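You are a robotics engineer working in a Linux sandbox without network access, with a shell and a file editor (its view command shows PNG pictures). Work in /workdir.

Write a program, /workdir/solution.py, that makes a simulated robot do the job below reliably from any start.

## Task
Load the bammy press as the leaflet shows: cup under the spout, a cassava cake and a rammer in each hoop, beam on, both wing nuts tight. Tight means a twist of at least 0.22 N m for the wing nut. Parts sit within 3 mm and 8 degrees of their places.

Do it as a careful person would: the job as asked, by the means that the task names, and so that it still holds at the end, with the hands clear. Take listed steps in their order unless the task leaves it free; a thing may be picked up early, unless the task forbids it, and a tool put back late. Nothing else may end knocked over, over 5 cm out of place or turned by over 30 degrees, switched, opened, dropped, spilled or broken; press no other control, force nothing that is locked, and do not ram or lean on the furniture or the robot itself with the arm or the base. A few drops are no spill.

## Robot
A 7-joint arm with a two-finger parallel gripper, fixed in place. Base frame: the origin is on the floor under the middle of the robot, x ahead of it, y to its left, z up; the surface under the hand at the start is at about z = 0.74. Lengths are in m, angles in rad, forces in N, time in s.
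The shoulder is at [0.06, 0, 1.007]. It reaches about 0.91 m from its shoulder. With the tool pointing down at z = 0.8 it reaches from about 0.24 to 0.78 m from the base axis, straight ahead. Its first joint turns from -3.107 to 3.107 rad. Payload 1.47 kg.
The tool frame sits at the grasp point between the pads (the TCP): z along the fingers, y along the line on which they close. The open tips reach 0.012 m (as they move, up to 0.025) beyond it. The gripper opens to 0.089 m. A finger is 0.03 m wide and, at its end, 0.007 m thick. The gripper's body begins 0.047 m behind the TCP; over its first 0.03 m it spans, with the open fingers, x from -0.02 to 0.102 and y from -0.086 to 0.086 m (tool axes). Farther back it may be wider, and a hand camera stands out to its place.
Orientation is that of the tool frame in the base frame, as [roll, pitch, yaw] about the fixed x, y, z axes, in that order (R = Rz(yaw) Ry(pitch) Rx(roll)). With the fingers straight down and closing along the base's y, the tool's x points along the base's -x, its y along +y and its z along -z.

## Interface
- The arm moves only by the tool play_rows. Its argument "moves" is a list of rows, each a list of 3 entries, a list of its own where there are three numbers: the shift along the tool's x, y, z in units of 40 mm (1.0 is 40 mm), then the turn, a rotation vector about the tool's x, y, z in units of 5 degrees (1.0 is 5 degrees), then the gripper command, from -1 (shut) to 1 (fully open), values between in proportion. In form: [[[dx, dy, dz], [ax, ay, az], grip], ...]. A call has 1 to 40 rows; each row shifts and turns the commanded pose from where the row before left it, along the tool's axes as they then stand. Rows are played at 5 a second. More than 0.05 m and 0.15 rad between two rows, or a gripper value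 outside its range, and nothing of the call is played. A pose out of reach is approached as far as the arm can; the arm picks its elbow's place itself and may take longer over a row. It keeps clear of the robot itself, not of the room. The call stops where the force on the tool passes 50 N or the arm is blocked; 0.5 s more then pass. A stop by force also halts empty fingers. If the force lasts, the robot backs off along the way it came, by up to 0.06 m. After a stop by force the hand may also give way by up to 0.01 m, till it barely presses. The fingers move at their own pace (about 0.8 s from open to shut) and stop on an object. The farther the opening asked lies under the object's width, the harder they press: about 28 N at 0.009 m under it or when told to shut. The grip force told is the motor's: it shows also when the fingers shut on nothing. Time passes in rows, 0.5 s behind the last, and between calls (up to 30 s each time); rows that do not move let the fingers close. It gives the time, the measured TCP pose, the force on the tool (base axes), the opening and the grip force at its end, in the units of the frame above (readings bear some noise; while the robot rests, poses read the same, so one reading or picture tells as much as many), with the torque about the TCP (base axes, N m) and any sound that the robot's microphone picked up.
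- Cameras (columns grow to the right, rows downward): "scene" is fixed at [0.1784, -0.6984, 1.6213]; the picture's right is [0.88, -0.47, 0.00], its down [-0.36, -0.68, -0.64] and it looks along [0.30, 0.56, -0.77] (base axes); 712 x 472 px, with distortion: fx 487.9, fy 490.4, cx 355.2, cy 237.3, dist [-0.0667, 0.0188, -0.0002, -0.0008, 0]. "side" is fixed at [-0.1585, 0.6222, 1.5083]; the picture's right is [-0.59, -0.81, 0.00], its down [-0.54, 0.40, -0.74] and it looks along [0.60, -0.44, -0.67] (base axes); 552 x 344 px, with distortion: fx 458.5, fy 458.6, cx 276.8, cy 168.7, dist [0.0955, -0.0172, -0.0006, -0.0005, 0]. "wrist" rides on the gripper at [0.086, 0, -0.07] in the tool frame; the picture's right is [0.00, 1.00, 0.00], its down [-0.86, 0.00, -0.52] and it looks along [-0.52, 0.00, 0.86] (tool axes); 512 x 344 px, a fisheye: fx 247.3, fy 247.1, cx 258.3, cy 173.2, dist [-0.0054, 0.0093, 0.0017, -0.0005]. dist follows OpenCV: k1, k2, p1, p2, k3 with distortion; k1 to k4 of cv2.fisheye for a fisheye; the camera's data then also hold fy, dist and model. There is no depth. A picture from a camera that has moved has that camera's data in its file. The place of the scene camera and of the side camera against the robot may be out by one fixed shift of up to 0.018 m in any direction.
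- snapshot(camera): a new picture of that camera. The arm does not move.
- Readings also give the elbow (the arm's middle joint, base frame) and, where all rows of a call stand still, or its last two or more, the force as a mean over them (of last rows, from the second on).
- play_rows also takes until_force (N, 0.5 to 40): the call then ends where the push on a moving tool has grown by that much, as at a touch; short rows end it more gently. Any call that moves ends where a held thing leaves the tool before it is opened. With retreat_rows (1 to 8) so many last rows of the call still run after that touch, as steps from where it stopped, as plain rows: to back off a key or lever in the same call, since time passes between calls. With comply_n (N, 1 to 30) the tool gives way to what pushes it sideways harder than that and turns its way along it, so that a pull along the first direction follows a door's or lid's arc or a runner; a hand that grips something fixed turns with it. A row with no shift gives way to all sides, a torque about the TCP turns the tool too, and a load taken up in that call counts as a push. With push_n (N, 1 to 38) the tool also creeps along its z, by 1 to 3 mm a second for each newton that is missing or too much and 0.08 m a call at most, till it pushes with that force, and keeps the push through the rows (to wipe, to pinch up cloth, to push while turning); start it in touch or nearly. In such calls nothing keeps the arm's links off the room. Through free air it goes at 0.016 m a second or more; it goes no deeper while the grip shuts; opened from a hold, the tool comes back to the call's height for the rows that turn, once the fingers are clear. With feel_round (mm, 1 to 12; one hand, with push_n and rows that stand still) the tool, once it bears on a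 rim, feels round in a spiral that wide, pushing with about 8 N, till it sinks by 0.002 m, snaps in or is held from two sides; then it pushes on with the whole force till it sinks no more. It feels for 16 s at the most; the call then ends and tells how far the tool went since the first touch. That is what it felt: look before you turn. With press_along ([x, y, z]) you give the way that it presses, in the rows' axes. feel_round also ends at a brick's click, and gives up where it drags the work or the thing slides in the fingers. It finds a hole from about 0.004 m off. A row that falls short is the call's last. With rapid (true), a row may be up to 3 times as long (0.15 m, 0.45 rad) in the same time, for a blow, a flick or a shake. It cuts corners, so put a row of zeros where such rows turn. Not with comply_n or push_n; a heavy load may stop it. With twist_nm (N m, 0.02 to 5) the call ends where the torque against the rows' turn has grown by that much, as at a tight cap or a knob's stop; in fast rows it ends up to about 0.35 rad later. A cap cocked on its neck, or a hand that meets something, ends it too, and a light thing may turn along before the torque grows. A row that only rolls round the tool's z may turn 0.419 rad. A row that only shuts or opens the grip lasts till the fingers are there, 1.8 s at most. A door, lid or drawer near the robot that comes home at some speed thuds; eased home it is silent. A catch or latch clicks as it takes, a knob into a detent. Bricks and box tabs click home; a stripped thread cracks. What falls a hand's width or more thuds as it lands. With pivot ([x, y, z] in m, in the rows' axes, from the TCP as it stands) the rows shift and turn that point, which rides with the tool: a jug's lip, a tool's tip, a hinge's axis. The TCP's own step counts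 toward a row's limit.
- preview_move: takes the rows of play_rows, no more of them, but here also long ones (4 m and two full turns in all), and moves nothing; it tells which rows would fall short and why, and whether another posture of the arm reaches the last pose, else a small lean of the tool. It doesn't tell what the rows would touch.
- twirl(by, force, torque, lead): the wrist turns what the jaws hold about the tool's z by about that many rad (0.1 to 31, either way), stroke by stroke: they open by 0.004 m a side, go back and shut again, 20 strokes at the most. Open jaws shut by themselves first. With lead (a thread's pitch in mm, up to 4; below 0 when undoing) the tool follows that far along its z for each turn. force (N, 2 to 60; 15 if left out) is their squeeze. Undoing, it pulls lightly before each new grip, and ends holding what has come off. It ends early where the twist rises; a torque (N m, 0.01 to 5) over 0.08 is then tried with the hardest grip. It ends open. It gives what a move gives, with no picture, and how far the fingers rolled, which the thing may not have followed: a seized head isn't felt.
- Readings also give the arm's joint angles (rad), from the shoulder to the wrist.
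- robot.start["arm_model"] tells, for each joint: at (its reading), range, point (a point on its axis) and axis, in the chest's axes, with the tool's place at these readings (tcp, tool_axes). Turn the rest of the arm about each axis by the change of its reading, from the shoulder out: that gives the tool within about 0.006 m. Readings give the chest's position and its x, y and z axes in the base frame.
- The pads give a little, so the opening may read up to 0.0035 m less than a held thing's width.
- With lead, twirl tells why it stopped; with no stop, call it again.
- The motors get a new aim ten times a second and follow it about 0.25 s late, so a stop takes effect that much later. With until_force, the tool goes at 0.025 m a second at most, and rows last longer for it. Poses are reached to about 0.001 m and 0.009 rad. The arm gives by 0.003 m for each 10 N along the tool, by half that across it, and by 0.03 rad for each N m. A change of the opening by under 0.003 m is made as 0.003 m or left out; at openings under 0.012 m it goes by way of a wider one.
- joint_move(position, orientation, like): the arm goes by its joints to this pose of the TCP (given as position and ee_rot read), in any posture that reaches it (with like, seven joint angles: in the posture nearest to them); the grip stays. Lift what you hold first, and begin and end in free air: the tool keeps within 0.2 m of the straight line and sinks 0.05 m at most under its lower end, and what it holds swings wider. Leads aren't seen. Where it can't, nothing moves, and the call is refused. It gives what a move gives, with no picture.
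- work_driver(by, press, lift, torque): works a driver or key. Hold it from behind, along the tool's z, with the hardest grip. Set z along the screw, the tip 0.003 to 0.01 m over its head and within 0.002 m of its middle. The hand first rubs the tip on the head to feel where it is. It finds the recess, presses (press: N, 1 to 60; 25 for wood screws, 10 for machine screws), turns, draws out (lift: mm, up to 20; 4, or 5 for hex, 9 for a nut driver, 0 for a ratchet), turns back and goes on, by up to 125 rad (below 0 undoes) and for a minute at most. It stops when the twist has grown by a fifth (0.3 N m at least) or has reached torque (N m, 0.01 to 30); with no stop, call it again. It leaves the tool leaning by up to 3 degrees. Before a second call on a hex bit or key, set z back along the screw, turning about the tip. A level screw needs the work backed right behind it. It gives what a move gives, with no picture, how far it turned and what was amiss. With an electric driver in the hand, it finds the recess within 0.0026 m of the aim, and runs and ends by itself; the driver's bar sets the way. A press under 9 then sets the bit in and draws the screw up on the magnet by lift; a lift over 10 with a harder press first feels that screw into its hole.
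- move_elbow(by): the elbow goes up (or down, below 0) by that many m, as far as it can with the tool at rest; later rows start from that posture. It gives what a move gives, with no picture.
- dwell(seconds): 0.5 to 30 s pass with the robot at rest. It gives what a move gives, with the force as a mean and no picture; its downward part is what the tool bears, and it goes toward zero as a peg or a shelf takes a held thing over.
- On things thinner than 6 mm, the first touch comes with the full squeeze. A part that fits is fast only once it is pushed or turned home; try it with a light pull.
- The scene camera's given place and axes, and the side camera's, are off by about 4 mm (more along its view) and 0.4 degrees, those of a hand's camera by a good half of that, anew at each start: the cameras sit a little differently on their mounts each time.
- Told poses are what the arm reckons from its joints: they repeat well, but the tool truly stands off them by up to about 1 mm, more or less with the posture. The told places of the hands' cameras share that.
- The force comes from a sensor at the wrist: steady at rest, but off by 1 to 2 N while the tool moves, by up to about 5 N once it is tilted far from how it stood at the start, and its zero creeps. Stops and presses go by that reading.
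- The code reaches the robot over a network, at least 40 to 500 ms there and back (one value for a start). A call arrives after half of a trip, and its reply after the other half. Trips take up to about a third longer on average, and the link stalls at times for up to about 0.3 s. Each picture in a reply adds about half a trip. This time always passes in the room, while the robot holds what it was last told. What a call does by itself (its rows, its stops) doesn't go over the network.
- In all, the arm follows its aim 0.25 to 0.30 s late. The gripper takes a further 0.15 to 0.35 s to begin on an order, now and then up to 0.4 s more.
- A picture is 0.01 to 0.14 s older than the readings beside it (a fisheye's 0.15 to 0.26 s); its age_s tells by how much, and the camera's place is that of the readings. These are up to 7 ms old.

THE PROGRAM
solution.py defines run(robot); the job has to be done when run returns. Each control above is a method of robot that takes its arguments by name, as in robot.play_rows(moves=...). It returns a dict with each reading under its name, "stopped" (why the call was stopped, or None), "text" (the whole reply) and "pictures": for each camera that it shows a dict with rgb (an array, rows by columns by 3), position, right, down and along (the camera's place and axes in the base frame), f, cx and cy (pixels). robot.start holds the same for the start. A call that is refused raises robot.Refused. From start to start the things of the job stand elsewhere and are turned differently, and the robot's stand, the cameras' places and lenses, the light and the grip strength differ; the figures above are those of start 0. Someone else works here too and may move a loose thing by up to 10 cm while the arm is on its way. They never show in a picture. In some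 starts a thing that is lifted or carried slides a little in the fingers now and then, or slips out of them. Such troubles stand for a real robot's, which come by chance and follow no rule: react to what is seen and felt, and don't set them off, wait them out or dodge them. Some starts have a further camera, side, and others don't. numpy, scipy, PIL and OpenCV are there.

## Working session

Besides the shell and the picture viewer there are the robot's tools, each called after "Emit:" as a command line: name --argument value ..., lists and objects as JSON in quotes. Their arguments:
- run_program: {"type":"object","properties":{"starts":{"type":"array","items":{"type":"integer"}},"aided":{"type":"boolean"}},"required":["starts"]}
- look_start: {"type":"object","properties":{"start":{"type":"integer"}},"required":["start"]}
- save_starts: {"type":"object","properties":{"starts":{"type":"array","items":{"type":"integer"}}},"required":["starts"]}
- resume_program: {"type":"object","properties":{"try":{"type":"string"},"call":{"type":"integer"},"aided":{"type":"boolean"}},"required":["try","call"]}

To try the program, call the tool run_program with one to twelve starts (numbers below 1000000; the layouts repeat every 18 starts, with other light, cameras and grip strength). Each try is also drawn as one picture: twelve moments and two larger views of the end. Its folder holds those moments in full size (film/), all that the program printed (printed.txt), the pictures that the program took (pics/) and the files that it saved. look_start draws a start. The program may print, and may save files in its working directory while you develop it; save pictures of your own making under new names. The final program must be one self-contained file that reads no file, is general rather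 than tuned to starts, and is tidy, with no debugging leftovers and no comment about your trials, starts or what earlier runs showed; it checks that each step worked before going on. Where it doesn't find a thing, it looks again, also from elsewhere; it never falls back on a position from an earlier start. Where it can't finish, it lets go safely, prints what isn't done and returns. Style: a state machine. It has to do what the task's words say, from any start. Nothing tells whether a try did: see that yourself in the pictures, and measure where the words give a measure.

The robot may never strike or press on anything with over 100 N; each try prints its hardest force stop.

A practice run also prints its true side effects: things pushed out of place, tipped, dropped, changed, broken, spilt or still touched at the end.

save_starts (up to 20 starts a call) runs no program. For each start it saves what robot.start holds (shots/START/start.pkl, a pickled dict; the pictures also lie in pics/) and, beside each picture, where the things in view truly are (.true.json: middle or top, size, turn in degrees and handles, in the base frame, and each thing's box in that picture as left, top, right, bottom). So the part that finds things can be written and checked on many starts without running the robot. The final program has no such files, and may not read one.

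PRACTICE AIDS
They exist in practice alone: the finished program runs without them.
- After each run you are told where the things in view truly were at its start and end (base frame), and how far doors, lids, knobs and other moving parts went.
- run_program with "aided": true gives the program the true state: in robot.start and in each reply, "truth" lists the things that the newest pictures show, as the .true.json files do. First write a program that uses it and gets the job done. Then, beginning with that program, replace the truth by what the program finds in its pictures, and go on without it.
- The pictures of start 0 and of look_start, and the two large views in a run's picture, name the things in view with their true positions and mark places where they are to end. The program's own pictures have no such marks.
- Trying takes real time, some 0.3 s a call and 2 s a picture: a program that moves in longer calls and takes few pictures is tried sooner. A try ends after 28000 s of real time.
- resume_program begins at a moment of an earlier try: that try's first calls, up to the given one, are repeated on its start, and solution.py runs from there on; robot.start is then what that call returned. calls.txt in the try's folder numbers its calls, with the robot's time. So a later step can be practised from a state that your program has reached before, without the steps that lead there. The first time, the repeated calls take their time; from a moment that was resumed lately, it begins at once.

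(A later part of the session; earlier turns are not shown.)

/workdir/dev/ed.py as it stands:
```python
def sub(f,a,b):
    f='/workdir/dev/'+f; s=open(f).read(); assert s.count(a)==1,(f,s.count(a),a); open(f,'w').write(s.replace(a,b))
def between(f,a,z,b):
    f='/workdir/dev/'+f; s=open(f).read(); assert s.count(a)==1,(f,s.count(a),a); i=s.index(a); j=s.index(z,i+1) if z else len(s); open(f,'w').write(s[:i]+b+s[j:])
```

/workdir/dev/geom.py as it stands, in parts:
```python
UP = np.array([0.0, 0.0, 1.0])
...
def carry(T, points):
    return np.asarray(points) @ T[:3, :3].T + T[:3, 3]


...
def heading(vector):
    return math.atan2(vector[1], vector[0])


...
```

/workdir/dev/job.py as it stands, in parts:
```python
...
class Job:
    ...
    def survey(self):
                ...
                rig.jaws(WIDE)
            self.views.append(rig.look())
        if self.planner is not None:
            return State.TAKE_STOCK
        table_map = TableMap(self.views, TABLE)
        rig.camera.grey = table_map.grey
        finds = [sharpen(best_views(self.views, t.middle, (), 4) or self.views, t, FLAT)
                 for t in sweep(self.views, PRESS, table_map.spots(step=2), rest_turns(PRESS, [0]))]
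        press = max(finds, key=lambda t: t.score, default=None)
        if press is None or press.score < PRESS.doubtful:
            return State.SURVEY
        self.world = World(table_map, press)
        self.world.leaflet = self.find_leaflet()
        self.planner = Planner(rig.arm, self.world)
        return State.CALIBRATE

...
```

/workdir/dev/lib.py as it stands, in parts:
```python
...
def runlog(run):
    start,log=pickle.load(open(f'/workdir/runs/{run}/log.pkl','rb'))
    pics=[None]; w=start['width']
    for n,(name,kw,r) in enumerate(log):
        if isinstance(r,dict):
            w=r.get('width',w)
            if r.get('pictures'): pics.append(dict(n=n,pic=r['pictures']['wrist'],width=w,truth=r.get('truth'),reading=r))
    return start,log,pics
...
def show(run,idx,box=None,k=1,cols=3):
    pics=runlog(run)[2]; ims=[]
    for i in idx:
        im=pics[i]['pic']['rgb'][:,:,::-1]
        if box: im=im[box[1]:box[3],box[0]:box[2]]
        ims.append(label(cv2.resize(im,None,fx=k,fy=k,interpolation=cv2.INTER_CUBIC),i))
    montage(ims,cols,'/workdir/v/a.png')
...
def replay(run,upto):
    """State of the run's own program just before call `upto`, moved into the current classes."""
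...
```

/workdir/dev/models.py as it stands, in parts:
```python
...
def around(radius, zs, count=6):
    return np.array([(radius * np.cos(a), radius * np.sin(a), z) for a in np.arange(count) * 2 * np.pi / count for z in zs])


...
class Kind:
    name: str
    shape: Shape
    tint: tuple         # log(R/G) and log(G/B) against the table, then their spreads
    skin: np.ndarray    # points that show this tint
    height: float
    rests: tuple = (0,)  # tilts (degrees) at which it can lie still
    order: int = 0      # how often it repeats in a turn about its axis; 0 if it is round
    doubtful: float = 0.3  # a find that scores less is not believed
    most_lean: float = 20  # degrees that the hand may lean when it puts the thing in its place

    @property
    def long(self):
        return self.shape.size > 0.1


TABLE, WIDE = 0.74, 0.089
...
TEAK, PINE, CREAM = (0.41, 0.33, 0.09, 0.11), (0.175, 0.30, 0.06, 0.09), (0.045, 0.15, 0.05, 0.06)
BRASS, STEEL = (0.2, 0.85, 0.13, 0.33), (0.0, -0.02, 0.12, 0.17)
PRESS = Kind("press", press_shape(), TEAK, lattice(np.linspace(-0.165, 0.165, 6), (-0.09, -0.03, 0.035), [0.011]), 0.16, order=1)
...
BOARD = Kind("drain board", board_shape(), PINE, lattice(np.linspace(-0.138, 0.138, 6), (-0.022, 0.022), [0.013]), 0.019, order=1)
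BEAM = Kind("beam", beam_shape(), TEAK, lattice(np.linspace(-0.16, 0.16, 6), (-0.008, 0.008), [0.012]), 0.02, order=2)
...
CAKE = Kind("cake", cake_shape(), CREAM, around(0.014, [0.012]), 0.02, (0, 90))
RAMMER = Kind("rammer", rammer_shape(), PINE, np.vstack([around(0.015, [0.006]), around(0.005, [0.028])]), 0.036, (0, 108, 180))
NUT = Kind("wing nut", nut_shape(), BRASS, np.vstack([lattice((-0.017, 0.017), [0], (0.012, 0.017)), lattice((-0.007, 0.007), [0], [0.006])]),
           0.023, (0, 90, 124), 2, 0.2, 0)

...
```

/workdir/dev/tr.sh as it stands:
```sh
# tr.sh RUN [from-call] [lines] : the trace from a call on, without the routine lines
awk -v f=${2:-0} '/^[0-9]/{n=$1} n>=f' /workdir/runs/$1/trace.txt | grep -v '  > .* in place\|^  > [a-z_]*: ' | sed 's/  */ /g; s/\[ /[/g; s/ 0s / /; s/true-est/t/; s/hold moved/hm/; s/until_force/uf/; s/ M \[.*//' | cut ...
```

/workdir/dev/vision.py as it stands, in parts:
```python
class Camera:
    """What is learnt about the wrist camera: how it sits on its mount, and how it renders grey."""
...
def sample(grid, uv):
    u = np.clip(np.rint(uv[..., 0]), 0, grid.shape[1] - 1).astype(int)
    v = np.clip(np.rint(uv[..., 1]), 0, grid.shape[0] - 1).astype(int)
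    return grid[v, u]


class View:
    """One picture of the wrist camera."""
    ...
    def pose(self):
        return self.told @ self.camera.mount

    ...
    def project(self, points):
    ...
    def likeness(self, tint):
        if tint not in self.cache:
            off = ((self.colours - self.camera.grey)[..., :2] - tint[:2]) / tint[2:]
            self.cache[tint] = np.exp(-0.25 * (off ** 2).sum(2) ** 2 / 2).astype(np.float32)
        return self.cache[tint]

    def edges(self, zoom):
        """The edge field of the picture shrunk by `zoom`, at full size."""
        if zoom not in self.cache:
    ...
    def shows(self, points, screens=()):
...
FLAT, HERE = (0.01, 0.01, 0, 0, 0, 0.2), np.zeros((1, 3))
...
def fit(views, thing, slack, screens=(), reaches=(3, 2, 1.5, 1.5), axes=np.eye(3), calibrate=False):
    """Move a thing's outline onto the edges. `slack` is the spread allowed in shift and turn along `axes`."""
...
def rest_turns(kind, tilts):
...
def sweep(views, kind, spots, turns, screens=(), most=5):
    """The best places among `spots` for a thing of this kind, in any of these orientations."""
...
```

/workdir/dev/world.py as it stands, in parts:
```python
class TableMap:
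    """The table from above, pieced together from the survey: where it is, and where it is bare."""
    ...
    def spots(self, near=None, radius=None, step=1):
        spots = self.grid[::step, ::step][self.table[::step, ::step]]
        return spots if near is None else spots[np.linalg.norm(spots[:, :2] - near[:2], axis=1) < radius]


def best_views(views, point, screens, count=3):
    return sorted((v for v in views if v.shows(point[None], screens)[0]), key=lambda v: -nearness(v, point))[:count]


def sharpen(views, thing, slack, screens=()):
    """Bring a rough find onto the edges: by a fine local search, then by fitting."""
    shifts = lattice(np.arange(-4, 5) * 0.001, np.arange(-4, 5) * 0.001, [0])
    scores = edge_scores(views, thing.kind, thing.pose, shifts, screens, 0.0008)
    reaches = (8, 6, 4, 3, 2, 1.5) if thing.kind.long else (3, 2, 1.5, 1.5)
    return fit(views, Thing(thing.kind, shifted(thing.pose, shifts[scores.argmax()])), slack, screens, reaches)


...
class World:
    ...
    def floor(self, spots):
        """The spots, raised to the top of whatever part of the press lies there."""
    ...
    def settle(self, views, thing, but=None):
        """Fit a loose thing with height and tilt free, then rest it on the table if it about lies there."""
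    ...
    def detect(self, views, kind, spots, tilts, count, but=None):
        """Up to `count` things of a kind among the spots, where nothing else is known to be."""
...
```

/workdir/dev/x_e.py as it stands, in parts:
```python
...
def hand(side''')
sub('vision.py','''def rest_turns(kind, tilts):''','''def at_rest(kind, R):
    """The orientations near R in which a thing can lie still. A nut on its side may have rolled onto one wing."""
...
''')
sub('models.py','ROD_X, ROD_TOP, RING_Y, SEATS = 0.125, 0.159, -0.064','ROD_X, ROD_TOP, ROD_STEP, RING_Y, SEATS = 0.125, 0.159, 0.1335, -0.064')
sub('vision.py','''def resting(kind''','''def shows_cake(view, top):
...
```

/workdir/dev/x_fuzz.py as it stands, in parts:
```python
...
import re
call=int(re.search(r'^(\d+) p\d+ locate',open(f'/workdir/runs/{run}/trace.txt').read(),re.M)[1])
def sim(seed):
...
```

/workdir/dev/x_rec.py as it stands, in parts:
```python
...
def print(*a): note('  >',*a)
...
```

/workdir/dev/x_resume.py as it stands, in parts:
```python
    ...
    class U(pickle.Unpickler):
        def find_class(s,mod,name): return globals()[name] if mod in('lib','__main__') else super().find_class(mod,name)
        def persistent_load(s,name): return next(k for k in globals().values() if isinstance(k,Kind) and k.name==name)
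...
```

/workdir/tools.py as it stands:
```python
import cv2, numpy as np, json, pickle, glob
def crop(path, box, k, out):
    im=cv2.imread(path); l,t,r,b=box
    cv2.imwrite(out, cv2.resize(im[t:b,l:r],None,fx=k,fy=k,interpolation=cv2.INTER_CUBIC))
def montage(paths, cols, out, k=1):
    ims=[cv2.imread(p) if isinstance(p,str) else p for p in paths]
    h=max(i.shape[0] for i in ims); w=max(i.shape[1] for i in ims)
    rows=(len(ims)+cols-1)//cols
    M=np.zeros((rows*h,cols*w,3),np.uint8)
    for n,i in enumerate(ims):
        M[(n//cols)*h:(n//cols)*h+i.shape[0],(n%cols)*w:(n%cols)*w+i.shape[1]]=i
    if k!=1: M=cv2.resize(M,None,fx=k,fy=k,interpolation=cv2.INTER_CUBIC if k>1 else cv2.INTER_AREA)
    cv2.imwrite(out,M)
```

```bash
cd /workdir; sh dev/tr.sh 029_start42 0 8; sh dev/tr.sh 029_start42 385 8; echo; sh dev/tr.sh 029_start43 0 12; cd dev; cat > /tmp/a.py <<'E'
exec(open('/workdir/dev/lib.py').read())
show('029_start42',[77,78,79,80,81,1],k=1,cols=3)
E
python3 /tmp/a.py
```

```text
0 p11 survey->CALIBRATE 11s 
33 p18 calibrate->TAKE_STOCK 1s press [493.6 -151.2 740. ] sc 0.55 mount [3.3 0.8 -4.9] mm [-0. -0. -0.2] deg offset [-1.4 -1.1 -0.6] leaflet [23. 209
55 p18 take_stock->CHOOSE 47s oard:0.46 beam:0.82 cake:0.79 cake:0.79 cake:0.51 mmer:0.61 mmer:0.55 mmer:0.51 nut:0.35/90 nut:0.28/90 cup:0.56 hoop:0.
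55 p19 locate->APPROACH cup [617.4 -107. 760. ] tilt 0 sc 0.80 | t [0.2 -0.1 -0.7] tilt 0
59 p20 approach->TAKE 2s cup [617.4 -106.7 760. ] tilt 0 sc 0.54 | t [0.3 -0.3 -0.7] tilt 0 style (0, 0) cost 0.0 direct True
 p21 hm [0. 0. 0.] mm [0. -0. -0.] deg e0.45 0 sc 0.37 | t [0.9 0.2 -0.7] tilt 0
62 p21 take->BRING w 0.0508 f 27.3
 p22 hm [0.1 0. 0. ] mm [0. 0. -0.] deg e0.45 0 sc 0.32 | t [0.4 -0.4 -0.5] tilt 0
389 p76 verify->CHOOSE beam [493.8 -151.9 879.1] tilt 0 sc 0.62 | t [-0. 0. -0.7] tilt 0 off goal [0.2 -0.7 0. ]
393 p77 locate->SEARCH wing nut [533.6 -458.3 749.3] tilt 90 sc 0.28 | t [0.1 0.4 -1. ] tilt 90
396 p80 search->LOCATE 1s wing nut [533.6 -458.1 749.3] tilt 90 sc 0.29 | t [0.1 0.2 -1. ] tilt 90
407 p81 locate->SEARCH wing nut [533.6 -458.1 749.3] tilt 90 sc 0.29 | t [0.1 0.2 -1. ] tilt 90
411 p84 search->LOCATE 1s wing nut [533.6 -458.2 749.3] tilt 90 sc 0.32 | t [0.1 0.3 -1. ] tilt 90
422 p85 locate->SEARCH wing nut [533.6 -458.2 749.3] tilt 90 sc 0.32 | t [0.2 0.3 -1. ] tilt 90
426 p88 search->LOCATE 1s wing nut [533.6 -458.1 749.3] tilt 90 sc 0.31 | t [0.1 0.2 -1. ] tilt 90
438 p89 locate->SEARCH wing nut [533.6 -458.1 749.3] tilt 90 sc 0.31 | t [0. 0.2 -1. ] tilt 90

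0 p11 survey->SURVEY 10s 
33 p22 survey->SURVEY 8s 
66 p33 survey->CALIBRATE 10s 
99 p40 calibrate->TAKE_STOCK 1s press [496.1 -98.9 739.7] sc 0.51 mount [1.1 1.6 -3.5] mm [-0.3 0.1 0.1] deg offset [0.8 0.7 -0.6] leaflet [28.6 163. 
123 p40 take_stock->CHOOSE 73s oard:0.40 beam:0.87 cake:0.81 cake:0.80 cake:0.76 mmer:0.62 mmer:0.61 mmer:0.50 nut:0.41/90 cup:0.68 hoop:0.49 hoop:0.4
123 p41 locate->APPROACH 1s cup [350.8 -262. 759.7] tilt 0 sc 0.91 | t [-0. -0.3 -0.3] tilt 0
127 p42 approach->TAKE 2s cup [350.5 -261.9 759.7] tilt 0 sc 0.63 | t [0.3 -0.4 -0.3] tilt 0 style (0, 0) cost 0.1 direct True
 p43 hm [0.2 0. 0.1] mm [0. -0. -0.] deg e0.52 0 sc 0.43 | t [0.2 -0.5 -0.2] tilt 0
130 p43 take->BRING w 0.0507 f 21.0
 p44 hm [-0.3 0. 0.9] mm [0. 0. 0.] deg e0.40 0 sc 0.22 | t [0.4 -0.7 0.9] tilt 0
 stop {'uf': 5.0} short by 2.4 F [0.2, 0.0, 0.4]
138 p44 insert->VERIFY 
```

View /workdir/v/a.png

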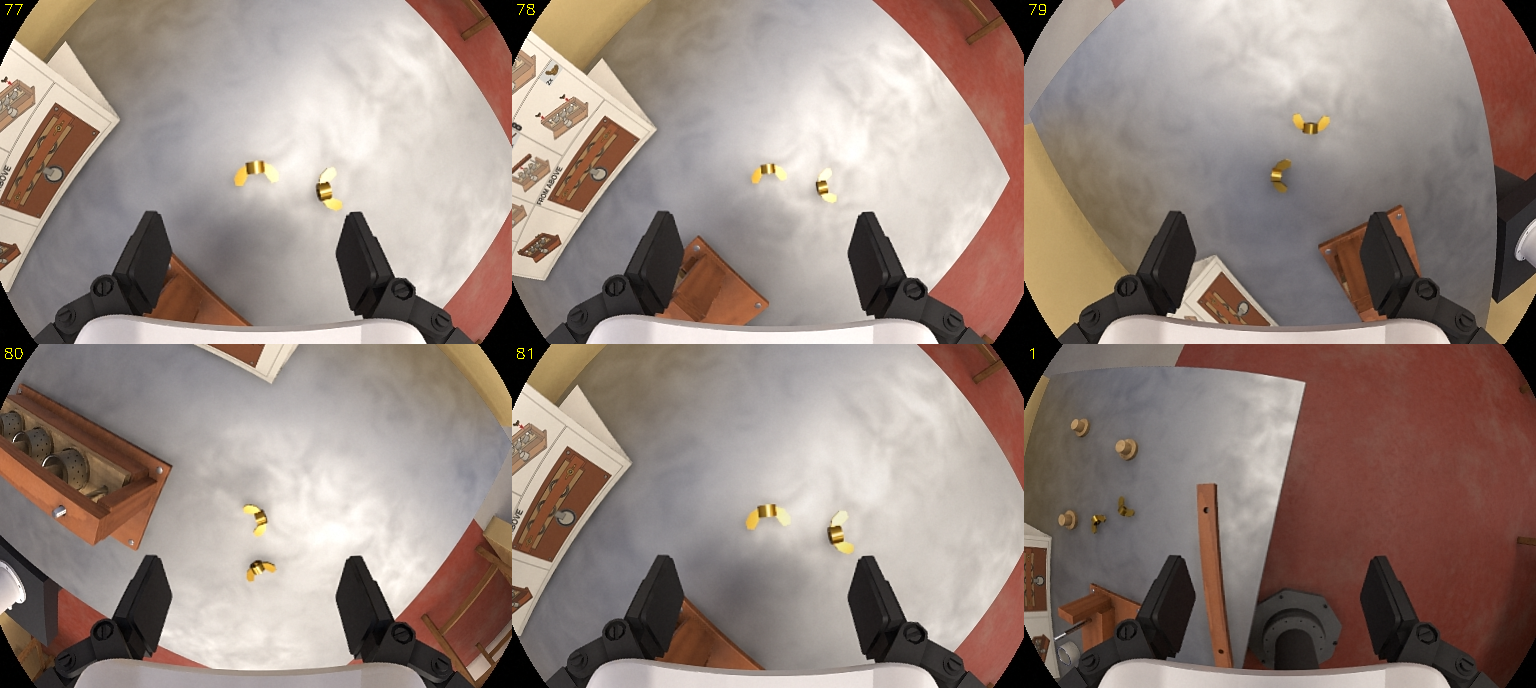

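```bash
cd /workdir/dev; cat > /tmp/a.py <<'E'
exec(open('/workdir/dev/lib.py').read())
job,log,pics=replay('029_start42',393)
cam=job.rig.camera; print(cam.grey)
for i in (77,78,79,80,81,85,89):
    v=View(pics[i]['pic'],pics[i]['width'],cam)
    for th in [t for t in job.world.loose if t.kind is NUT]:
        t=job.world.settle([v],th)
        uv=v.project(carry(t.pose,NUT.skin))
        print(i,'sc %.2f e %.2f'%(t.score,t.edges),sample(v.picture['rgb'],uv).tolist(), (sample(v.colours,uv)-cam.grey)[:,1].round(2))
start,log,pics=runlog('029_start43'); cam=Camera()
for k in (0,11,22):
    V=[View(p['pic'],p['width'],cam) for p in pics[k+1:k+12]]
    tm=TableMap(V,TABLE); cam.grey=tm.grey
    finds=[sharpen(best_views(V,t.middle,(),4) or V,t,FLAT) for t in sweep(V,PRESS,tm.spots(step=2),rest_turns(PRESS,[0]))]
    print(tm.grey,[(t.pose[:3,3].round(3),round(heading(t.pose[:3,0]),2),round(t.score,2),round(t.edges,2)) for t in finds])
show('029_start43',[2,3,4,9,10,37],k=1,cols=3)
E
python3 /tmp/a.py
```

```text
[0.0342 0.0184 5.0433]
77 sc 0.23 e 0.54 [[255, 241, 129], [255, 238, 123], [255, 255, 222], [255, 255, 218], [124, 86, 17], [93, 62, 13]] [0.59 0.63 0.12 0.13 1.27 0.84]
77 sc 0.20 e 0.47 [[254, 203, 76], [252, 204, 77], [255, 255, 206], [255, 255, 204], [110, 76, 17], [149, 95, 14]] [0.91 0.92 0.19 0.2  1.29 1.37]
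78 sc 0.11 e 0.43 [[254, 253, 186], [255, 255, 184], [255, 255, 234], [254, 254, 231], [113, 71, 1], [124, 87, 21]] [0.27 0.3  0.07 0.08 1.26 0.79]
78 sc 0.26 e 0.43 [[251, 200, 74], [252, 201, 72], [255, 255, 184], [255, 255, 177], [113, 79, 14], [163, 115, 26]] [0.88 0.96 0.3  0.32 1.19 1.16]
79 sc 0.44 e 0.60 [[233, 184, 66], [240, 198, 81], [234, 186, 68], [240, 198, 81], [101, 71, 19], [103, 60, 0]] [0.92 0.85 0.92 0.85 1.33 1.43]
79 sc 0.42 e 0.49 [[126, 98, 42], [132, 102, 38], [127, 97, 42], [136, 103, 37], [106, 79, 31], [121, 79, 16]] [0.72 0.87 0.72 0.93 0.94 1.32]
80 sc 0.50 e 0.51 [[225, 170, 60], [228, 172, 57], [224, 177, 81], [243, 186, 60], [191, 154, 70], [104, 73, 15]] [0.86 0.97 0.79 1.02 0.79 1.09]
80 sc 0.28 e 0.49 [[255, 249, 139], [255, 243, 123], [255, 239, 129], [255, 231, 107], [107, 69, 5], [124, 85, 1]] [0.54 0.65 0.54 0.69 1.21 1.14]
81 sc 0.17 e 0.54 [[241, 226, 122], [242, 222, 116], [242, 238, 207], [240, 236, 203], [90, 50, 0], [101, 69, 9]] [0.57 0.62 0.13 0.13 1.73 1.2 ]
81 sc 0.21 e 0.50 [[237, 189, 72], [237, 191, 72], [240, 236, 189], [242, 239, 191], [117, 81, 21], [140, 91, 11]] [0.92 0.93 0.2  0.2  1.27 1.49]
85 sc 0.27 e 0.56 [[239, 205, 89], [238, 198, 81], [240, 237, 177], [240, 237, 170], [102, 68, 10], [81, 51, 4]] [0.77 0.85 0.27 0.31 1.42 1.17]
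85 sc 0.24 e 0.50 [[216, 165, 55], [215, 165, 53], [242, 236, 153], [241, 237, 163], [98, 69, 22], [110, 69, 2]] [1.04 1.04 0.41 0.35 1.14 1.68]
89 sc 0.32 e 0.53 [[249, 200, 75], [252, 206, 82], [255, 252, 205], [252, 249, 202], [120, 84, 19], [98, 65, 5]] [0.89 0.89 0.19 0.19 1.17 1.2 ]
89 sc 0.24 e 0.56 [[251, 217, 94], [255, 225, 104], [255, 250, 164], [253, 249, 162], [95, 60, 3], [152, 104, 19]] [0.76 0.73 0.4  0.4  1.5  1.28]
[0.0432 0.1106 5.0531] [(array([ 0.5  , -0.096,  0.74 ]), -1.57, np.float64(0.29), np.float64(0.48))]
[0.0432 0.1101 5.0878] [(array([ 0.499, -0.098,  0.74 ]), -1.57, np.float64(0.29), np.float64(0.47))]
[0.0441 0.1113 5.05  ] [(array([ 0.499, -0.098,  0.74 ]), -1.57, np.float64(0.34), np.float64(0.54))]
```

View /workdir/v/a.png

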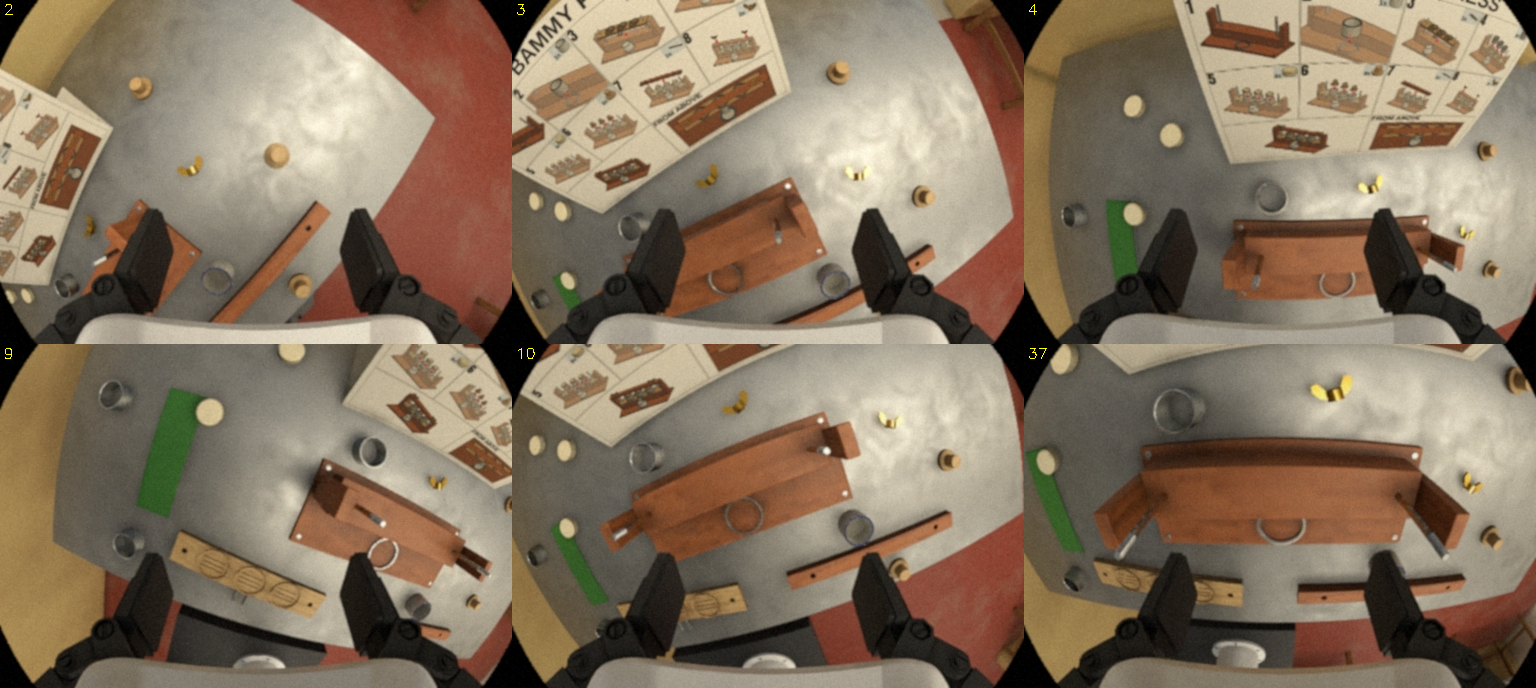

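```bash
cd /workdir/dev; cat x_stock.py; ls ../runs | grep -E "^02[2-9]" | tr '\n' ' '; cat > /tmp/c.py <<'E'
exec(open('/workdir/dev/lib.py').read())
import glob
def prep(run):
    cache=f'/workdir/runs/{run}/base.pkl'
    start,log,pics=runlog(run); cam=Camera()
    tr=open(f'/workdir/runs/{run}/trace.txt').read()
    k=int([l for l in tr.split('\n') if 'survey->CALIBRATE' in l][0].split()[1][1:])-11
    V=[View(p['pic'],p['width'],cam) for p in pics[k+1:k+19]]
    tm=TableMap(V[:11],TABLE); cam.grey=tm.grey
    finds=[sharpen(best_views(V[:11],t.middle,(),4),t,FLAT) for t in sweep(V[:11],PRESS,tm.spots(step=2),rest_turns(PRESS,[0]))]
    p0=max(finds,key=lambda t:t.score)
    press=fit(V[11:],p0,(0.01,0.01,0.002,0,0,0.03),(),(10,8,6,4,3,2,1.5,1.5),calibrate=True)
    T={}
    for p in pics[k+1:k+19]:
        for t in p['truth'] or []: T[tuple(np.round(t['centre'],2))]=t
    return V,tm,p0,press,list(T.values())
if __name__=='__main__':
  for run in sys.argv[1:]:
    try: V,tm,p0,press,T=prep(run)
    except Exception as e: print(run,'x',repr(e)[:50]); continue
    def col(pts,scr=()):
        c=[sample(v.colours,v.project(pts))[v.shows(pts,scr)] for v in best_views(V,pts.mean(0),scr,4)]
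        return np.vstack(c+[np.zeros((0,3))])-tm.grey
    s='%s g%s p %.2f/%.2f %.2f/%.2f %s'%(run,tm.grey.round(2),p0.score,p0.edges,press.score,press.edges,np.median(col(carry(press.pose,PRESS.skin)),0)[:2].round(2))
    for nm,kind in(('cake',CAKE),('rammer',RAMMER),('board',BOARD)):
        c=[col(np.array(t['centre'])+UP*t['size'][2]*0.45*(nm!='board')+around(0.005,[0]),[press]) for t in T if nm in t['name']]
        s+=' %s%s'%(nm[:1],np.median(np.vstack(c),0)[:2].round(2))
    print(s,flush=True)
E
R=$(ls ../runs | grep -E "^02[6-9]" | awk -F_start '!s[$2]++'); (python3 /tmp/c.py $(echo "$R" | awk 'NR%2') > /tmp/c1.txt &  python3 /tmp/c.py $(echo "$R" | awk 'NR%2==0') > /tmp/c2.txt; wait); cat /tmp/c1.txt /tmp/c2.txt | sed 's/  */ /g'
```

```text
from lib import *
class Fake:
    Refused=KeyError
ims=[]
for s in map(int,sys.argv[1:]):
    L,T=load(s); f=Fake(); f.start=pickle.load(open(f'/workdir/shots/{s}/start.pkl','rb')); job=Job(f); it=iter(L[1:])
    job.rig.jaws=job.rig.swing=lambda *a:None; job.rig.look=lambda:View(next(it)['pic'],0.089,job.rig.camera)
    t0=time.time(); job.survey(); t1=time.time(); job.take_stock(); w=job.world
    o=[]
    for t in w.loose:
        e,nm=min((np.linalg.norm(np.array(x['centre'][:2])-t.middle[:2]),x['name']) for x in T)
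        o.append('%s%.2f%s'%(t.kind.name[-3:],t.score,'' if e<0.02 and t.kind.name in nm else '(WRONG %s)'%nm))
    print(s,'%.0fs %.0fs'%(t1-t0,time.time()-t1),len(o),' '.join(o),'leaf',(inv(w.press.pose)@w.leaflet.pose)[:2,3],'%.2f'%w.leaflet.score)
    ims.append(draw(best_views(job.views,w.leaflet.pose[:3,3],[])[0],[w.leaflet]+w.loose))
montage(ims,3,'../v/a.png')
022_start0 022_start11 022_start17 023_start11 024_start1 024_start11 024_start15 025_start11 025_start15 025_start17 026_start11 026_start15 026_start17 027_start11 027_start12 027_start14 027_start15 027_start16 027_start17 027_start3 027_start5 027_start6 027_start7 027_start8 027_start9 028_start18 028_start19 028_start20 028_start22 028_start23 028_start24 028_start26 028_start28 028_start30 028_start31 028_start33 028_start34 029_start36 029_start37 029_start38 029_start39 029_start40 029_start41 029_start42 029_start43 029_start44 029_start45 029_start46 029_start47 026_start11 x FileNotFoundError(2, 'No such file or directory')
026_start17 x FileNotFoundError(2, 'No such file or directory')
027_start14 g[-0.01 -0.04 5.08] p 0.49/0.62 0.55/0.69 [0.43 0.3 ] c[0.05 0.15] r[0.18 0.3 ] b[0.18 0.33]
027_start3 g[ 0.05 -0.01 5.03] p 0.46/0.58 0.56/0.70 [0.43 0.3 ] c[0.05 0.16] r[0.17 0.3 ] b[0.17 0.31]
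027_start6 g[ 0. -0.01 4.96] p 0.46/0.61 0.55/0.69 [0.43 0.32] c[0.04 0.15] r[0.18 0.31] b[0.18 0.33]
027_start8 g[0.02 0. 5.06] p 0.53/0.63 0.57/0.70 [0.43 0.32] c[0.05 0.15] r[0.17 0.3 ] b[0.18 0.32]
028_start18 g[0.06 0.01 5.09] p 0.54/0.67 0.57/0.70 [0.41 0.32] c[0.02 0.13] r[0.17 0.3 ] b[0.17 0.3 ]
028_start20 g[0.06 0.01 5.08] p 0.48/0.58 0.57/0.69 [0.42 0.31] c[0.04 0.14] r[0.18 0.31] b[0.17 0.31]
028_start23 g[ 0. -0.03 5.01] p 0.49/0.64 0.56/0.70 [0.43 0.31] c[0.05 0.15] r[0.17 0.27] b[0.18 0.32]
028_start26 g[-0. 0.04 5.04] p 0.44/0.54 0.54/0.68 [0.44 0.33] c[0.05 0.15] r[0.17 0.3 ] b[0.18 0.34]
028_start30 g[0. 0.02 5.02] p 0.45/0.56 0.58/0.69 [0.42 0.31] c[0.05 0.15] r[0.18 0.31] b[0.18 0.32]
028_start33 g[-0.03 -0.02 5.08] p 0.49/0.60 0.57/0.70 [0.42 0.31] c[0.05 0.15] r[0.18 0.31] b[0.18 0.31]
029_start36 x FileNotFoundError(2, 'No such file or directory')
029_start38 g[ 0. -0.01 5.04] p 0.54/0.65 0.56/0.70 [0.43 0.33] c[0.04 0.14] r[0.18 0.31] b[0.18 0.34]
029_start40 x FileNotFoundError(2, 'No such file or directory')
029_start42 g[0.03 0.02 5.04] p 0.32/0.51 0.55/0.71 [0.45 0.34] c[0.05 0.15] r[0.17 0.29] b[0.18 0.33]
029_start44 g[-0.02 -0.04 5.07] p 0.52/0.65 0.58/0.71 [0.42 0.3 ] c[0.05 0.15] r[0.17 0.3 ] b[0.18 0.31]
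029_start46 g[-0.01 -0.04 5.02] p 0.56/0.68 0.56/0.69 [0.43 0.32] c[0.06 0.17] r[0.19 0.32] b[0.18 0.32]
026_start15 x FileNotFoundError(2, 'No such file or directory')
027_start12 g[-0.02 -0.03 5.09] p 0.46/0.58 0.57/0.71 [0.43 0.32] c[0.05 0.15] r[0.19 0.31] b[0.18 0.32]
027_start16 g[0.01 0. 5.1 ] p 0.51/0.63 0.54/0.67 [0.42 0.33] c[0.04 0.13] r[0.19 0.32] b[0.19 0.33]
027_start5 g[0.01 0. 5.11] p 0.54/0.66 0.58/0.72 [0.42 0.3 ] c[0.04 0.13] r[0.18 0.3 ] b[0.17 0.3 ]
027_start7 g[-0. -0.02 5.11] p 0.49/0.63 0.60/0.73 [0.43 0.31] c[0.05 0.16] r[0.18 0.31] b[0.17 0.3 ]
027_start9 g[0.04 0.03 5.16] p 0.43/0.54 0.60/0.73 [0.42 0.32] c[0.02 0.13] r[0.17 0.3 ] b[0.17 0.3 ]
028_start19 g[0.05 0.01 5.14] p 0.45/0.60 0.59/0.71 [0.41 0.31] c[0.04 0.14] r[0.17 0.29] b[0.17 0.31]
028_start22 g[0.07 0.03 5.11] p 0.41/0.54 0.57/0.71 [0.42 0.31] c[0.03 0.14] r[0.17 0.3 ] b[0.17 0.32]
028_start24 g[0.07 0.03 5.12] p 0.45/0.63 0.58/0.72 [0.43 0.34] c[0.03 0.14] r[0.18 0.32] b[0.18 0.31]
028_start28 g[-0.02 -0.02 5.04] p 0.48/0.60 0.56/0.69 [0.42 0.3 ] c[0.05 0.16] r[0.17 0.3 ] b[0.18 0.32]
028_start31 g[ 0. -0.03 5.09] p 0.48/0.59 0.57/0.70 [0.44 0.32] c[0.05 0.16] r[0.19 0.31] b[0.19 0.33]
028_start34 g[0.03 0.06 5.13] p 0.55/0.67 0.58/0.71 [0.42 0.31] c[0. 0.14] r[0.17 0.3 ] b[0.18 0.33]
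029_start37 g[0.02 0.04 5.09] p 0.44/0.60 0.56/0.71 [0.43 0.33] c[0.05 0.15] r[0.18 0.3 ] b[0.17 0.31]
029_start39 g[0.01 0.02 5.04] p 0.49/0.61 0.55/0.70 [0.42 0.32] c[0.04 0.15] r[0.17 0.3 ] b[0.17 0.32]
029_start41 x FileNotFoundError(2, 'No such file or directory')
029_start43 g[0.04 0.11 5.05] p 0.34/0.54 0.51/0.67 [0.44 0.36] c[0.05 0.16] r[0.17 0.29] b[0.19 0.35]
029_start45 g[-0.06 -0.1 5.06] p 0.43/0.54 0.60/0.72 [0.43 0.31] c[0.05 0.15] r[0.19 0.3 ] b[0.17 0.29]
029_start47 g[-0.03 -0.02 5.08] p 0.51/0.65 0.57/0.70 [0.44 0.32] c[0.05 0.15] r[0.18 0.31] b[0.18 0.32]
```

```bash
cd /workdir/dev; cat > /tmp/s.py <<'E'
import glob,re,collections,sys
import numpy as np
D=collections.defaultdict(list)
for pat in sys.argv[1:]:
  for f in glob.glob(f'/workdir/runs/{pat}*/trace.txt'):
    run=f.split('/')[3]
    for l in open(f):
        m=re.match(r'\d+ p\d+ (locate|verify|approach|search)->(\w+) \d+s ([a-z ]+) \[.*?\] tilt (\d+) sc ([\d.]+)',l)
        if m and m[2] in('APPROACH','CHOOSE','TAKE','LOCATE'): D[(m[1],m[3])].append((float(m[5]),run[-2:]))
        m=re.match(r'\d+ p18 take_stock->\w+ \d+s (.*)',l)
        if m:
            for k,v in re.findall(r'(\w+):([\d.]+)',m[1]): D[('stock',k)].append((float(v),run[-2:]))
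for k in sorted(D):
    v=sorted(D[k]); print(k,len(v),'med %.2f'%np.median([a for a,b in v]),' '.join('%.2f(%s)'%x for x in v[:4]))
E
python3 /tmp/s.py 027 028 029
```

```text
('approach', 'beam') 34 med 0.81 0.67(43) 0.73(t6) 0.75(42) 0.77(24)
('approach', 'cake') 97 med 0.69 0.43(20) 0.55(15) 0.55(43) 0.57(15)
('approach', 'cup') 36 med 0.64 0.32(23) 0.44(23) 0.45(t5) 0.46(34)
('approach', 'drain board') 34 med 0.67 0.57(16) 0.59(t6) 0.62(20) 0.62(24)
('approach', 'hoop') 103 med 0.57 0.44(t3) 0.46(12) 0.46(22) 0.46(t5)
('approach', 'rammer') 112 med 0.67 0.51(24) 0.51(24) 0.52(39) 0.53(24)
('approach', 'wing nut') 138 med 0.58 0.08(23) 0.09(t5) 0.22(38) 0.25(20)
('locate', 'beam') 35 med 0.88 0.78(43) 0.82(t3) 0.84(16) 0.84(22)
('locate', 'cake') 103 med 0.77 0.53(18) 0.58(18) 0.63(22) 0.64(18)
('locate', 'cup') 37 med 0.85 0.42(t5) 0.45(23) 0.59(34) 0.67(23)
('locate', 'drain board') 36 med 0.55 0.45(20) 0.47(16) 0.47(t6) 0.49(t3)
('locate', 'hoop') 109 med 0.64 0.46(20) 0.47(22) 0.47(t3) 0.48(39)
('locate', 'rammer') 117 med 0.75 0.37(18) 0.42(24) 0.45(18) 0.49(24)
('locate', 'wing nut') 141 med 0.57 0.25(17) 0.26(33) 0.28(43) 0.31(24)
('search', 'beam') 6 med 0.86 0.77(33) 0.81(33) 0.86(19) 0.87(30)
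('search', 'cake') 14 med 0.65 0.41(20) 0.42(18) 0.50(20) 0.52(18)
('search', 'cup') 5 med 0.55 0.43(23) 0.52(34) 0.55(12) 0.67(16)
('search', 'drain board') 6 med 0.53 0.49(19) 0.49(46) 0.52(39) 0.53(30)
('search', 'hoop') 18 med 0.55 0.42(47) 0.44(18) 0.47(43) 0.47(t8)
('search', 'rammer') 13 med 0.59 0.47(18) 0.50(24) 0.54(18) 0.55(18)
('search', 'wing nut') 31 med 0.32 0.27(42) 0.28(42) 0.28(42) 0.28(43)
('stock', 'beam') 32 med 0.85 0.77(16) 0.80(t6) 0.82(14) 0.82(42)
('stock', 'cake') 96 med 0.74 0.50(20) 0.51(42) 0.56(34) 0.57(t9)
('stock', 'cup') 32 med 0.61 0.45(30) 0.49(23) 0.50(t3) 0.52(t7)
('stock', 'hoop') 96 med 0.57 0.39(19) 0.40(20) 0.41(37) 0.42(23)
('stock', 'mmer') 96 med 0.61 0.47(24) 0.48(t6) 0.51(42) 0.52(t6)
('stock', 'nut') 63 med 0.41 0.24(26) 0.25(26) 0.26(46) 0.27(24)
('stock', 'oard') 32 med 0.48 0.43(22) 0.44(12) 0.44(23) 0.44(47)
('verify', 'beam') 29 med 0.63 0.55(43) 0.56(45) 0.57(23) 0.60(19)
('verify', 'cake') 87 med 0.00 0.00(11) 0.00(11) 0.00(11) 0.00(12)
('verify', 'cup') 29 med 0.81 0.49(45) 0.53(t9) 0.60(t6) 0.62(42)
('verify', 'drain board') 29 med 0.51 0.42(t3) 0.43(16) 0.45(33) 0.47(46)
('verify', 'hoop') 87 med 0.86 0.63(46) 0.71(33) 0.72(33) 0.72(45)
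('verify', 'rammer') 87 med 0.60 0.54(43) 0.55(42) 0.56(42) 0.56(43)
('verify', 'wing nut') 55 med 0.47 0.33(20) 0.36(t6) 0.37(19) 0.38(30)
```

```bash
cd /workdir/dev; cat > x_nutdet.py <<'E'
exec(open('/workdir/dev/lib.py').read())
import re
for run in sys.argv[1:]:
    try: tr=open(f'/workdir/runs/{run}/trace.txt').read()
    except FileNotFoundError: continue
    n=int([l for l in tr.split('\n') if 'take_stock->' in l][0].split()[0])
    job,log,pics=replay(run,n); w=job.world
    T={}
    for p in pics[1:]:
        if p['n']<n:
            for t in p['truth'] or []:
                if 'nut' in t['name']: T[tuple(np.round(t['centre'],2))]=np.array(t['centre'])
    w.loose=[t for t in w.loose if t.kind in(BOARD,BEAM,CAKE,RAMMER)]
    object.__setattr__(NUT,'doubtful',0.0)
    spots=w.floor(w.map.spots()); spots=spots[spots[:,2]<w.table+0.001]
    t0=time.time(); F=w.detect(job.views,NUT,spots,NUT.rests,4)
    print(run[-2:],'%.0fs'%(time.time()-t0),' '.join(('%.2f/%.2f' if min(np.linalg.norm(c-t.middle) for c in T.values())<0.006 else '[%.2f/%.2f]')%(t.score,t.edges)+('' if abs(t.tilt-1.57)<0.1 else '@%.0f'%np.degrees(t.tilt)) for t in F),flush=True)
E
cat > par.sh <<'E'
# par.sh script RUN... : the script on the runs, in two processes
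s=$1; shift
OMP_NUM_THREADS=1 OPENBLAS_NUM_THREADS=1 python3 $s $(echo "$@" | tr ' ' '\n' | awk 'NR%2') > /tmp/p1.txt 2>&1 &
OMP_NUM_THREADS=1 OPENBLAS_NUM_THREADS=1 python3 $s $(echo "$@" | tr ' ' '\n' | awk 'NR%2==0') > /tmp/p2.txt 2>&1; wait; cat /tmp/p1.txt /tmp/p2.txt
E
time sh par.sh x_nutdet.py 029_start42 029_start43 029_start46 029_start38 028_start26 028_start24 028_start20 028_start23 027_start5 027_start17 028_start33 029_start45
```

```text
42 17s 0.35/0.43 0.28/0.43
46 18s 0.43/0.44 0.26/0.30
26 18s 0.25/0.38 0.24/0.41
20 16s 0.47/0.47@109 0.42/0.60
t5 15s 0.46/0.55 0.35/0.46
33 12s 0.51/0.57 0.44/0.45
43 22s 0.41/0.50 0.20/0.36
38 16s 0.54/0.61 0.45/0.45
24 16s 0.43/0.45 0.27/0.40
23 15s 0.47/0.57 0.34/0.46
17 17s 0.39/0.40 0.29/0.45
45 19s 0.42/0.50 0.35/0.39
real	8m20.159s
user	14m59.463s
sys	0m5.651s
```

```bash
cd /workdir/dev; cat > /tmp/e.py <<'E'
from ed import *
sub('models.py',"BRASS, STEEL = (0.2, 0.85, 0.13, 0.33), (0.0, -0.02, 0.12, 0.17)","BRASS, GLINT, STEEL = (0.2, 0.85, 0.13, 0.33), (0.0, 0.38, 0.09, 0.2), (0.0, -0.02, 0.12, 0.17)")
sub('models.py',"(0, 90, 124), 2, 0.2, 0)","(0, 90, 124), 2, 0.16, 0)")
sub('vision.py',"""            self.cache[tint] = np.exp(-0.25 * (off ** 2).sum(2) ** 2 / 2).astype(np.float32)
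""","""            self.cache[tint] = np.exp(-0.25 * (off ** 2).sum(2) ** 2 / 2).astype(np.float32)
            if tint is BRASS:  # where it mirrors a lamp it is bright and pale
                bright = self.colours[..., 2] > self.camera.grey[2] + 0.3
                self.cache[tint] = np.maximum(self.cache[tint], self.likeness(GLINT) * bright)
""")
sub('job.py',"""        press = max(finds, key=lambda t: t.score, default=None)
        if press is None or press.score < PRESS.doubtful:""","""        press = max(finds, key=lambda t: t.score, default=None)
        if press is None or press.score < PRESS.doubtful / 2:""")
E
PYTHONPATH=. python3 /tmp/e.py; cat > /tmp/a.py <<'E'
exec(open('/workdir/dev/lib.py').read())
job,log,pics=replay('029_start42',393)
cam=job.rig.camera
for i in (77,78,79,80,81,85,89):
    v=View(pics[i]['pic'],pics[i]['width'],cam)
    print(i,['sc %.2f e %.2f'%(t.score,t.edges) for t in [job.world.settle([v],th) for th in job.world.loose if th.kind is NUT]])
E
python3 /tmp/a.py; time sh par.sh x_nutdet.py 029_start42 029_start43 029_start46 029_start38 028_start26 028_start24 028_start20 028_start23 027_start5 027_start17 028_start33 029_start45
```

```text
77 ['sc 0.40 e 0.54', 'sc 0.34 e 0.47']
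78 ['sc 0.32 e 0.43', 'sc 0.40 e 0.43']
79 ['sc 0.44 e 0.60', 'sc 0.42 e 0.49']
80 ['sc 0.50 e 0.51', 'sc 0.40 e 0.49']
81 ['sc 0.34 e 0.54', 'sc 0.36 e 0.50']
85 ['sc 0.45 e 0.56', 'sc 0.39 e 0.50']
89 ['sc 0.47 e 0.53', 'sc 0.41 e 0.56']
42 23s 0.35/0.43 0.34/0.39@111
46 20s 0.43/0.44 0.26/0.30
26 28s 0.35/0.38 0.33/0.41
20 21s 0.47/0.48@109 0.43/0.60
t5 19s 0.46/0.55 0.44/0.46
33 13s 0.51/0.57 0.44/0.45
43 22s 0.44/0.50 0.30/0.36
38 16s 0.54/0.61 0.45/0.45
24 25s 0.43/0.45 0.32/0.40
23 21s 0.47/0.57 0.44/0.46
17 23s 0.41/0.45 0.39/0.40
45 19s 0.42/0.50 0.35/0.39
real	2m9.201s
user	4m8.291s
sys	0m1.755s
```

```bash
cd /workdir; sh dev/tr.sh 029_start39 545 60;  sh dev/tr.sh 029_start46 728 10
```

```text
550 p109 verify->CHOOSE beam [597.1 -0.4 878.6] tilt 0 sc 0.61 | t [-0.7 -0. -0.4] tilt 0 off goal [0.3 -0.8 0. ]
555 p110 locate->APPROACH wing nut [476.5 -104.1 748.9] tilt 90 sc 0.60 | t [-0.1 0.7 -0.7] tilt 90
559 p110 approach->MAKE_ROOM 1s wing nut [476.5 -104.1 748.9] tilt 90 sc 0.60 | t [-0.1 0.7 -0.7] tilt 90
559 p110 make_room->DRAG 
 stop {'uf': 2.5} short by 11.8 F [-0.7, -0.4, 0.2]
559 p110 drag->LOCATE 
564 p111 locate->APPROACH wing nut [447.2 -108. 748.9] tilt 90 sc 0.59 | t [-0.9 0.5 -0.7] tilt 90
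568 p112 approach->TAKE 1s wing nut [447.3 -107.8 748.9] tilt 90 sc 0.51 | t [-1. 0.3 -0.6] tilt 90 style (-10, 4) cost 4.0 direct False
571 p112 take !! the fingers missed the wing nut
576 p112 recover->LOCATE 
578 p113 locate->SEARCH wing nut [447.3 -107.8 748.9] tilt 90 sc 0.51 | t [-26.9 -12.7 1.3] tilt 0
582 p116 search->LOCATE 2s wing nut [420.9 -120.6 751.1] tilt 0 sc 0.41 | t [-0.7 0.2 -0.9] tilt 0
594 p117 locate->APPROACH wing nut [421. -120.7 751.1] tilt 0 sc 0.78 | t [-0.7 0. -0.9] tilt 0
598 p118 approach->TAKE wing nut [420.9 -120.8 751.1] tilt 0 sc 0.68 | t [-0.6 0.1 -0.9] tilt 0 style (0, 0) cost 0.2 direct True
 p119 hm [0.1 0.1 0.6] mm [0. 0. -0.] deg e0.68 0 sc 0.46 | t [-0.1 -0.2 0.8] tilt 0
601 p119 take->BRING w 0.0455 f 22.1
 p120 hm [-2.2 -0. -0.1] mm [0. -6.8 -0. ] deg e0.46 7 sc 0.29 | t [-0.9 0. 0.9] tilt 9
 p121 hm [-1.2 -0. 0.8] mm [0. -3.6 -0. ] deg e0.48 3 sc 0.35 | t [-1.2 0.1 2.3] tilt 11
 stop {'uf': 3} short by 3.2 F [0.9, -0.8, 0.1]
610 p121 insert->START_THREAD 
617 p121 start_thread->BRING 
 p122 hm [-0.7 -0. -1.1] mm [0. -3.9 -0. ] deg e0.51 4 sc 0.27 | t [-1.4 0. 1. ] tilt 9
 p123 hm [-0. -0.1 0. ] mm [0. -0. -0.] deg e0.44 0 sc 0.33 | t [-1.4 -0.2 1.4] tilt 11
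 stop {'uf': 3} short by 3.4 F [-0.5, -0.4, 0.6]
622 p123 insert->START_THREAD 
629 p123 start_thread->SET_ASIDE 
632 p123 set_aside->LOCATE 1s 
636 p124 locate->APPROACH 1s wing nut [564.2 -253.7 751.1] tilt 0 sc 0.60 | t [-0.7 -0. -0.8] tilt 0
640 p125 approach->TAKE 1s wing nut [564.3 -253.9 751.1] tilt 0 sc 0.75 | t [-0.7 0.2 -0.8] tilt 0 style (0, 0) cost 0.2 direct True
 p126 hm [0.4 0.2 0.1] mm [0. 0.7 -0. ] deg e0.74 1 sc 0.43 | t [-0.9 -0.5 -0.4] tilt 0
643 p126 take->BRING w 0.0461 f 21.8
 p127 hm [0.1 0.1 -0. ] mm [-0. 0.3 -0. ] deg e0.62 0 sc 0.38 | t [0.5 -0.1 -0.2] tilt 1
 stop {'uf': 3} short by 4.5 F [-1.0, -0.3, 0.2]
651 p127 insert->START_THREAD 
 stop {'uf': 7} short by -15.0 F [-3.1, 0.6, -2.4]
655 p127 start_thread->TIGHTEN 
 stop {'twist_nm': 0.13} short by 0.2 F [-2.2, -0.9, 0.7]
 > wing nut turned to 0.47 N m
659 p127 tighten->VERIFY 
741 p128 verify->CHOOSE wing nut [597.1 125.5 900.1] tilt 0 sc 0.55 | t [-0.5 -0.1 -0.8] tilt 0 off goal [0.1 0.2 0. ]
746 p129 locate->APPROACH 1s wing nut [499.5 -347.1 748.9] tilt 90 sc 0.49 | t [0. 0.5 -0.6] tilt 90
749 p130 approach->TAKE 1s wing nut [499.5 -347. 748.9] tilt 90 sc 0.51 | t [0.1 0.3 -0.6] tilt 90 style (-20, 0) cost 2.2 direct False
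752 p130 take->SET_ASIDE w 0.0455 f 0.8
757 p130 set_aside !! stopped in row 1: the held thing left the tool; the commanded pose is now the measured one
758 p130 recover->SEARCH 
761 p133 search->LOCATE 1s wing nut [477.9 -331.1 747.6] tilt 124 sc 0.41 | t [-0.3 0.4 -0.4] tilt 124
773 p134 locate->APPROACH wing nut [477.8 -331.3 747.6] tilt 124 sc 0.46 | t [-0.2 0.6 -0.4] tilt 124
776 p135 approach->TAKE wing nut [477.8 -331.4 747.6] tilt 124 sc 0.59 | t [-0.3 0.9 -0.4] tilt 124 style (0, 1) cost 0.0 direct False
779 p135 take->SET_ASIDE w 0.0461 f 22.2
784 p135 set_aside->LOCATE 
788 p136 locate->APPROACH wing nut [513.7 -301.6 748.9] tilt 90 sc 0.57 | t [-0.3 0.1 -0.6] tilt 90
793 p137 approach->TAKE 1s wing nut [513.8 -301.3 748.9] tilt 90 sc 0.56 | t [-0.3 -0.2 -0.6] tilt 90 style (-10, 0) cost 1.2 direct False
796 p137 take !! stopped in row 4: the held thing left the tool; the commanded pose is now the measured one
801 p137 recover->SEARCH 
804 p140 search->LOCATE 1s wing nut [518. -295.1 751.1] tilt 0 sc 0.49 | t [-0.5 -0.4 -0.9] tilt 0
815 p141 locate->APPROACH wing nut [517.7 -295.5 751.1] tilt 0 sc 0.81 | t [-0.2 -0. -0.9] tilt 0
818 p142 approach->TAKE wing nut [517.9 -295.4 751.1] tilt 0 sc 0.68 | t [-0.4 -0.1 -0.9] tilt 0 style (0, 0) cost 0.0 direct True
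 p143 hm [-0.1 0.2 0.9] mm [-0. 1.4 0. ] deg e0.67 2 sc 0.44 | t [-0.1 -0.1 0.2] tilt 0
821 p143 take->BRING w 0.0461 f 22.1
 p144 hm [0.2 0.1 -0.2] mm [-0. -0. 0.] deg e0.67 0 sc 0.25 | t [-0.6 0.6 0. ] tilt 1
729 p108 verify->CHOOSE wing nut [295.8 -473.3 900.9] tilt 0 sc 0.43 | t [0.8 0.5 -1.3] tilt 0 off goal [0.1 -0.1 0. ]
733 p108 choose->INSPECT 
733 p109 inspect->FINISH 
 > the press is loaded
 ! {'out of reach, approached as far as the arm can': "row 2 (row 2: the arm would meet the robot's body; short by 0.013 m and 0.0 rad)"}
 ! {'out of reach, approached as far as the arm can': "row 1 (row 1: the arm would meet the robot's body; short by 0.007 m and 0.0 rad)"}
736 p109 finish !! the arm fell short
```

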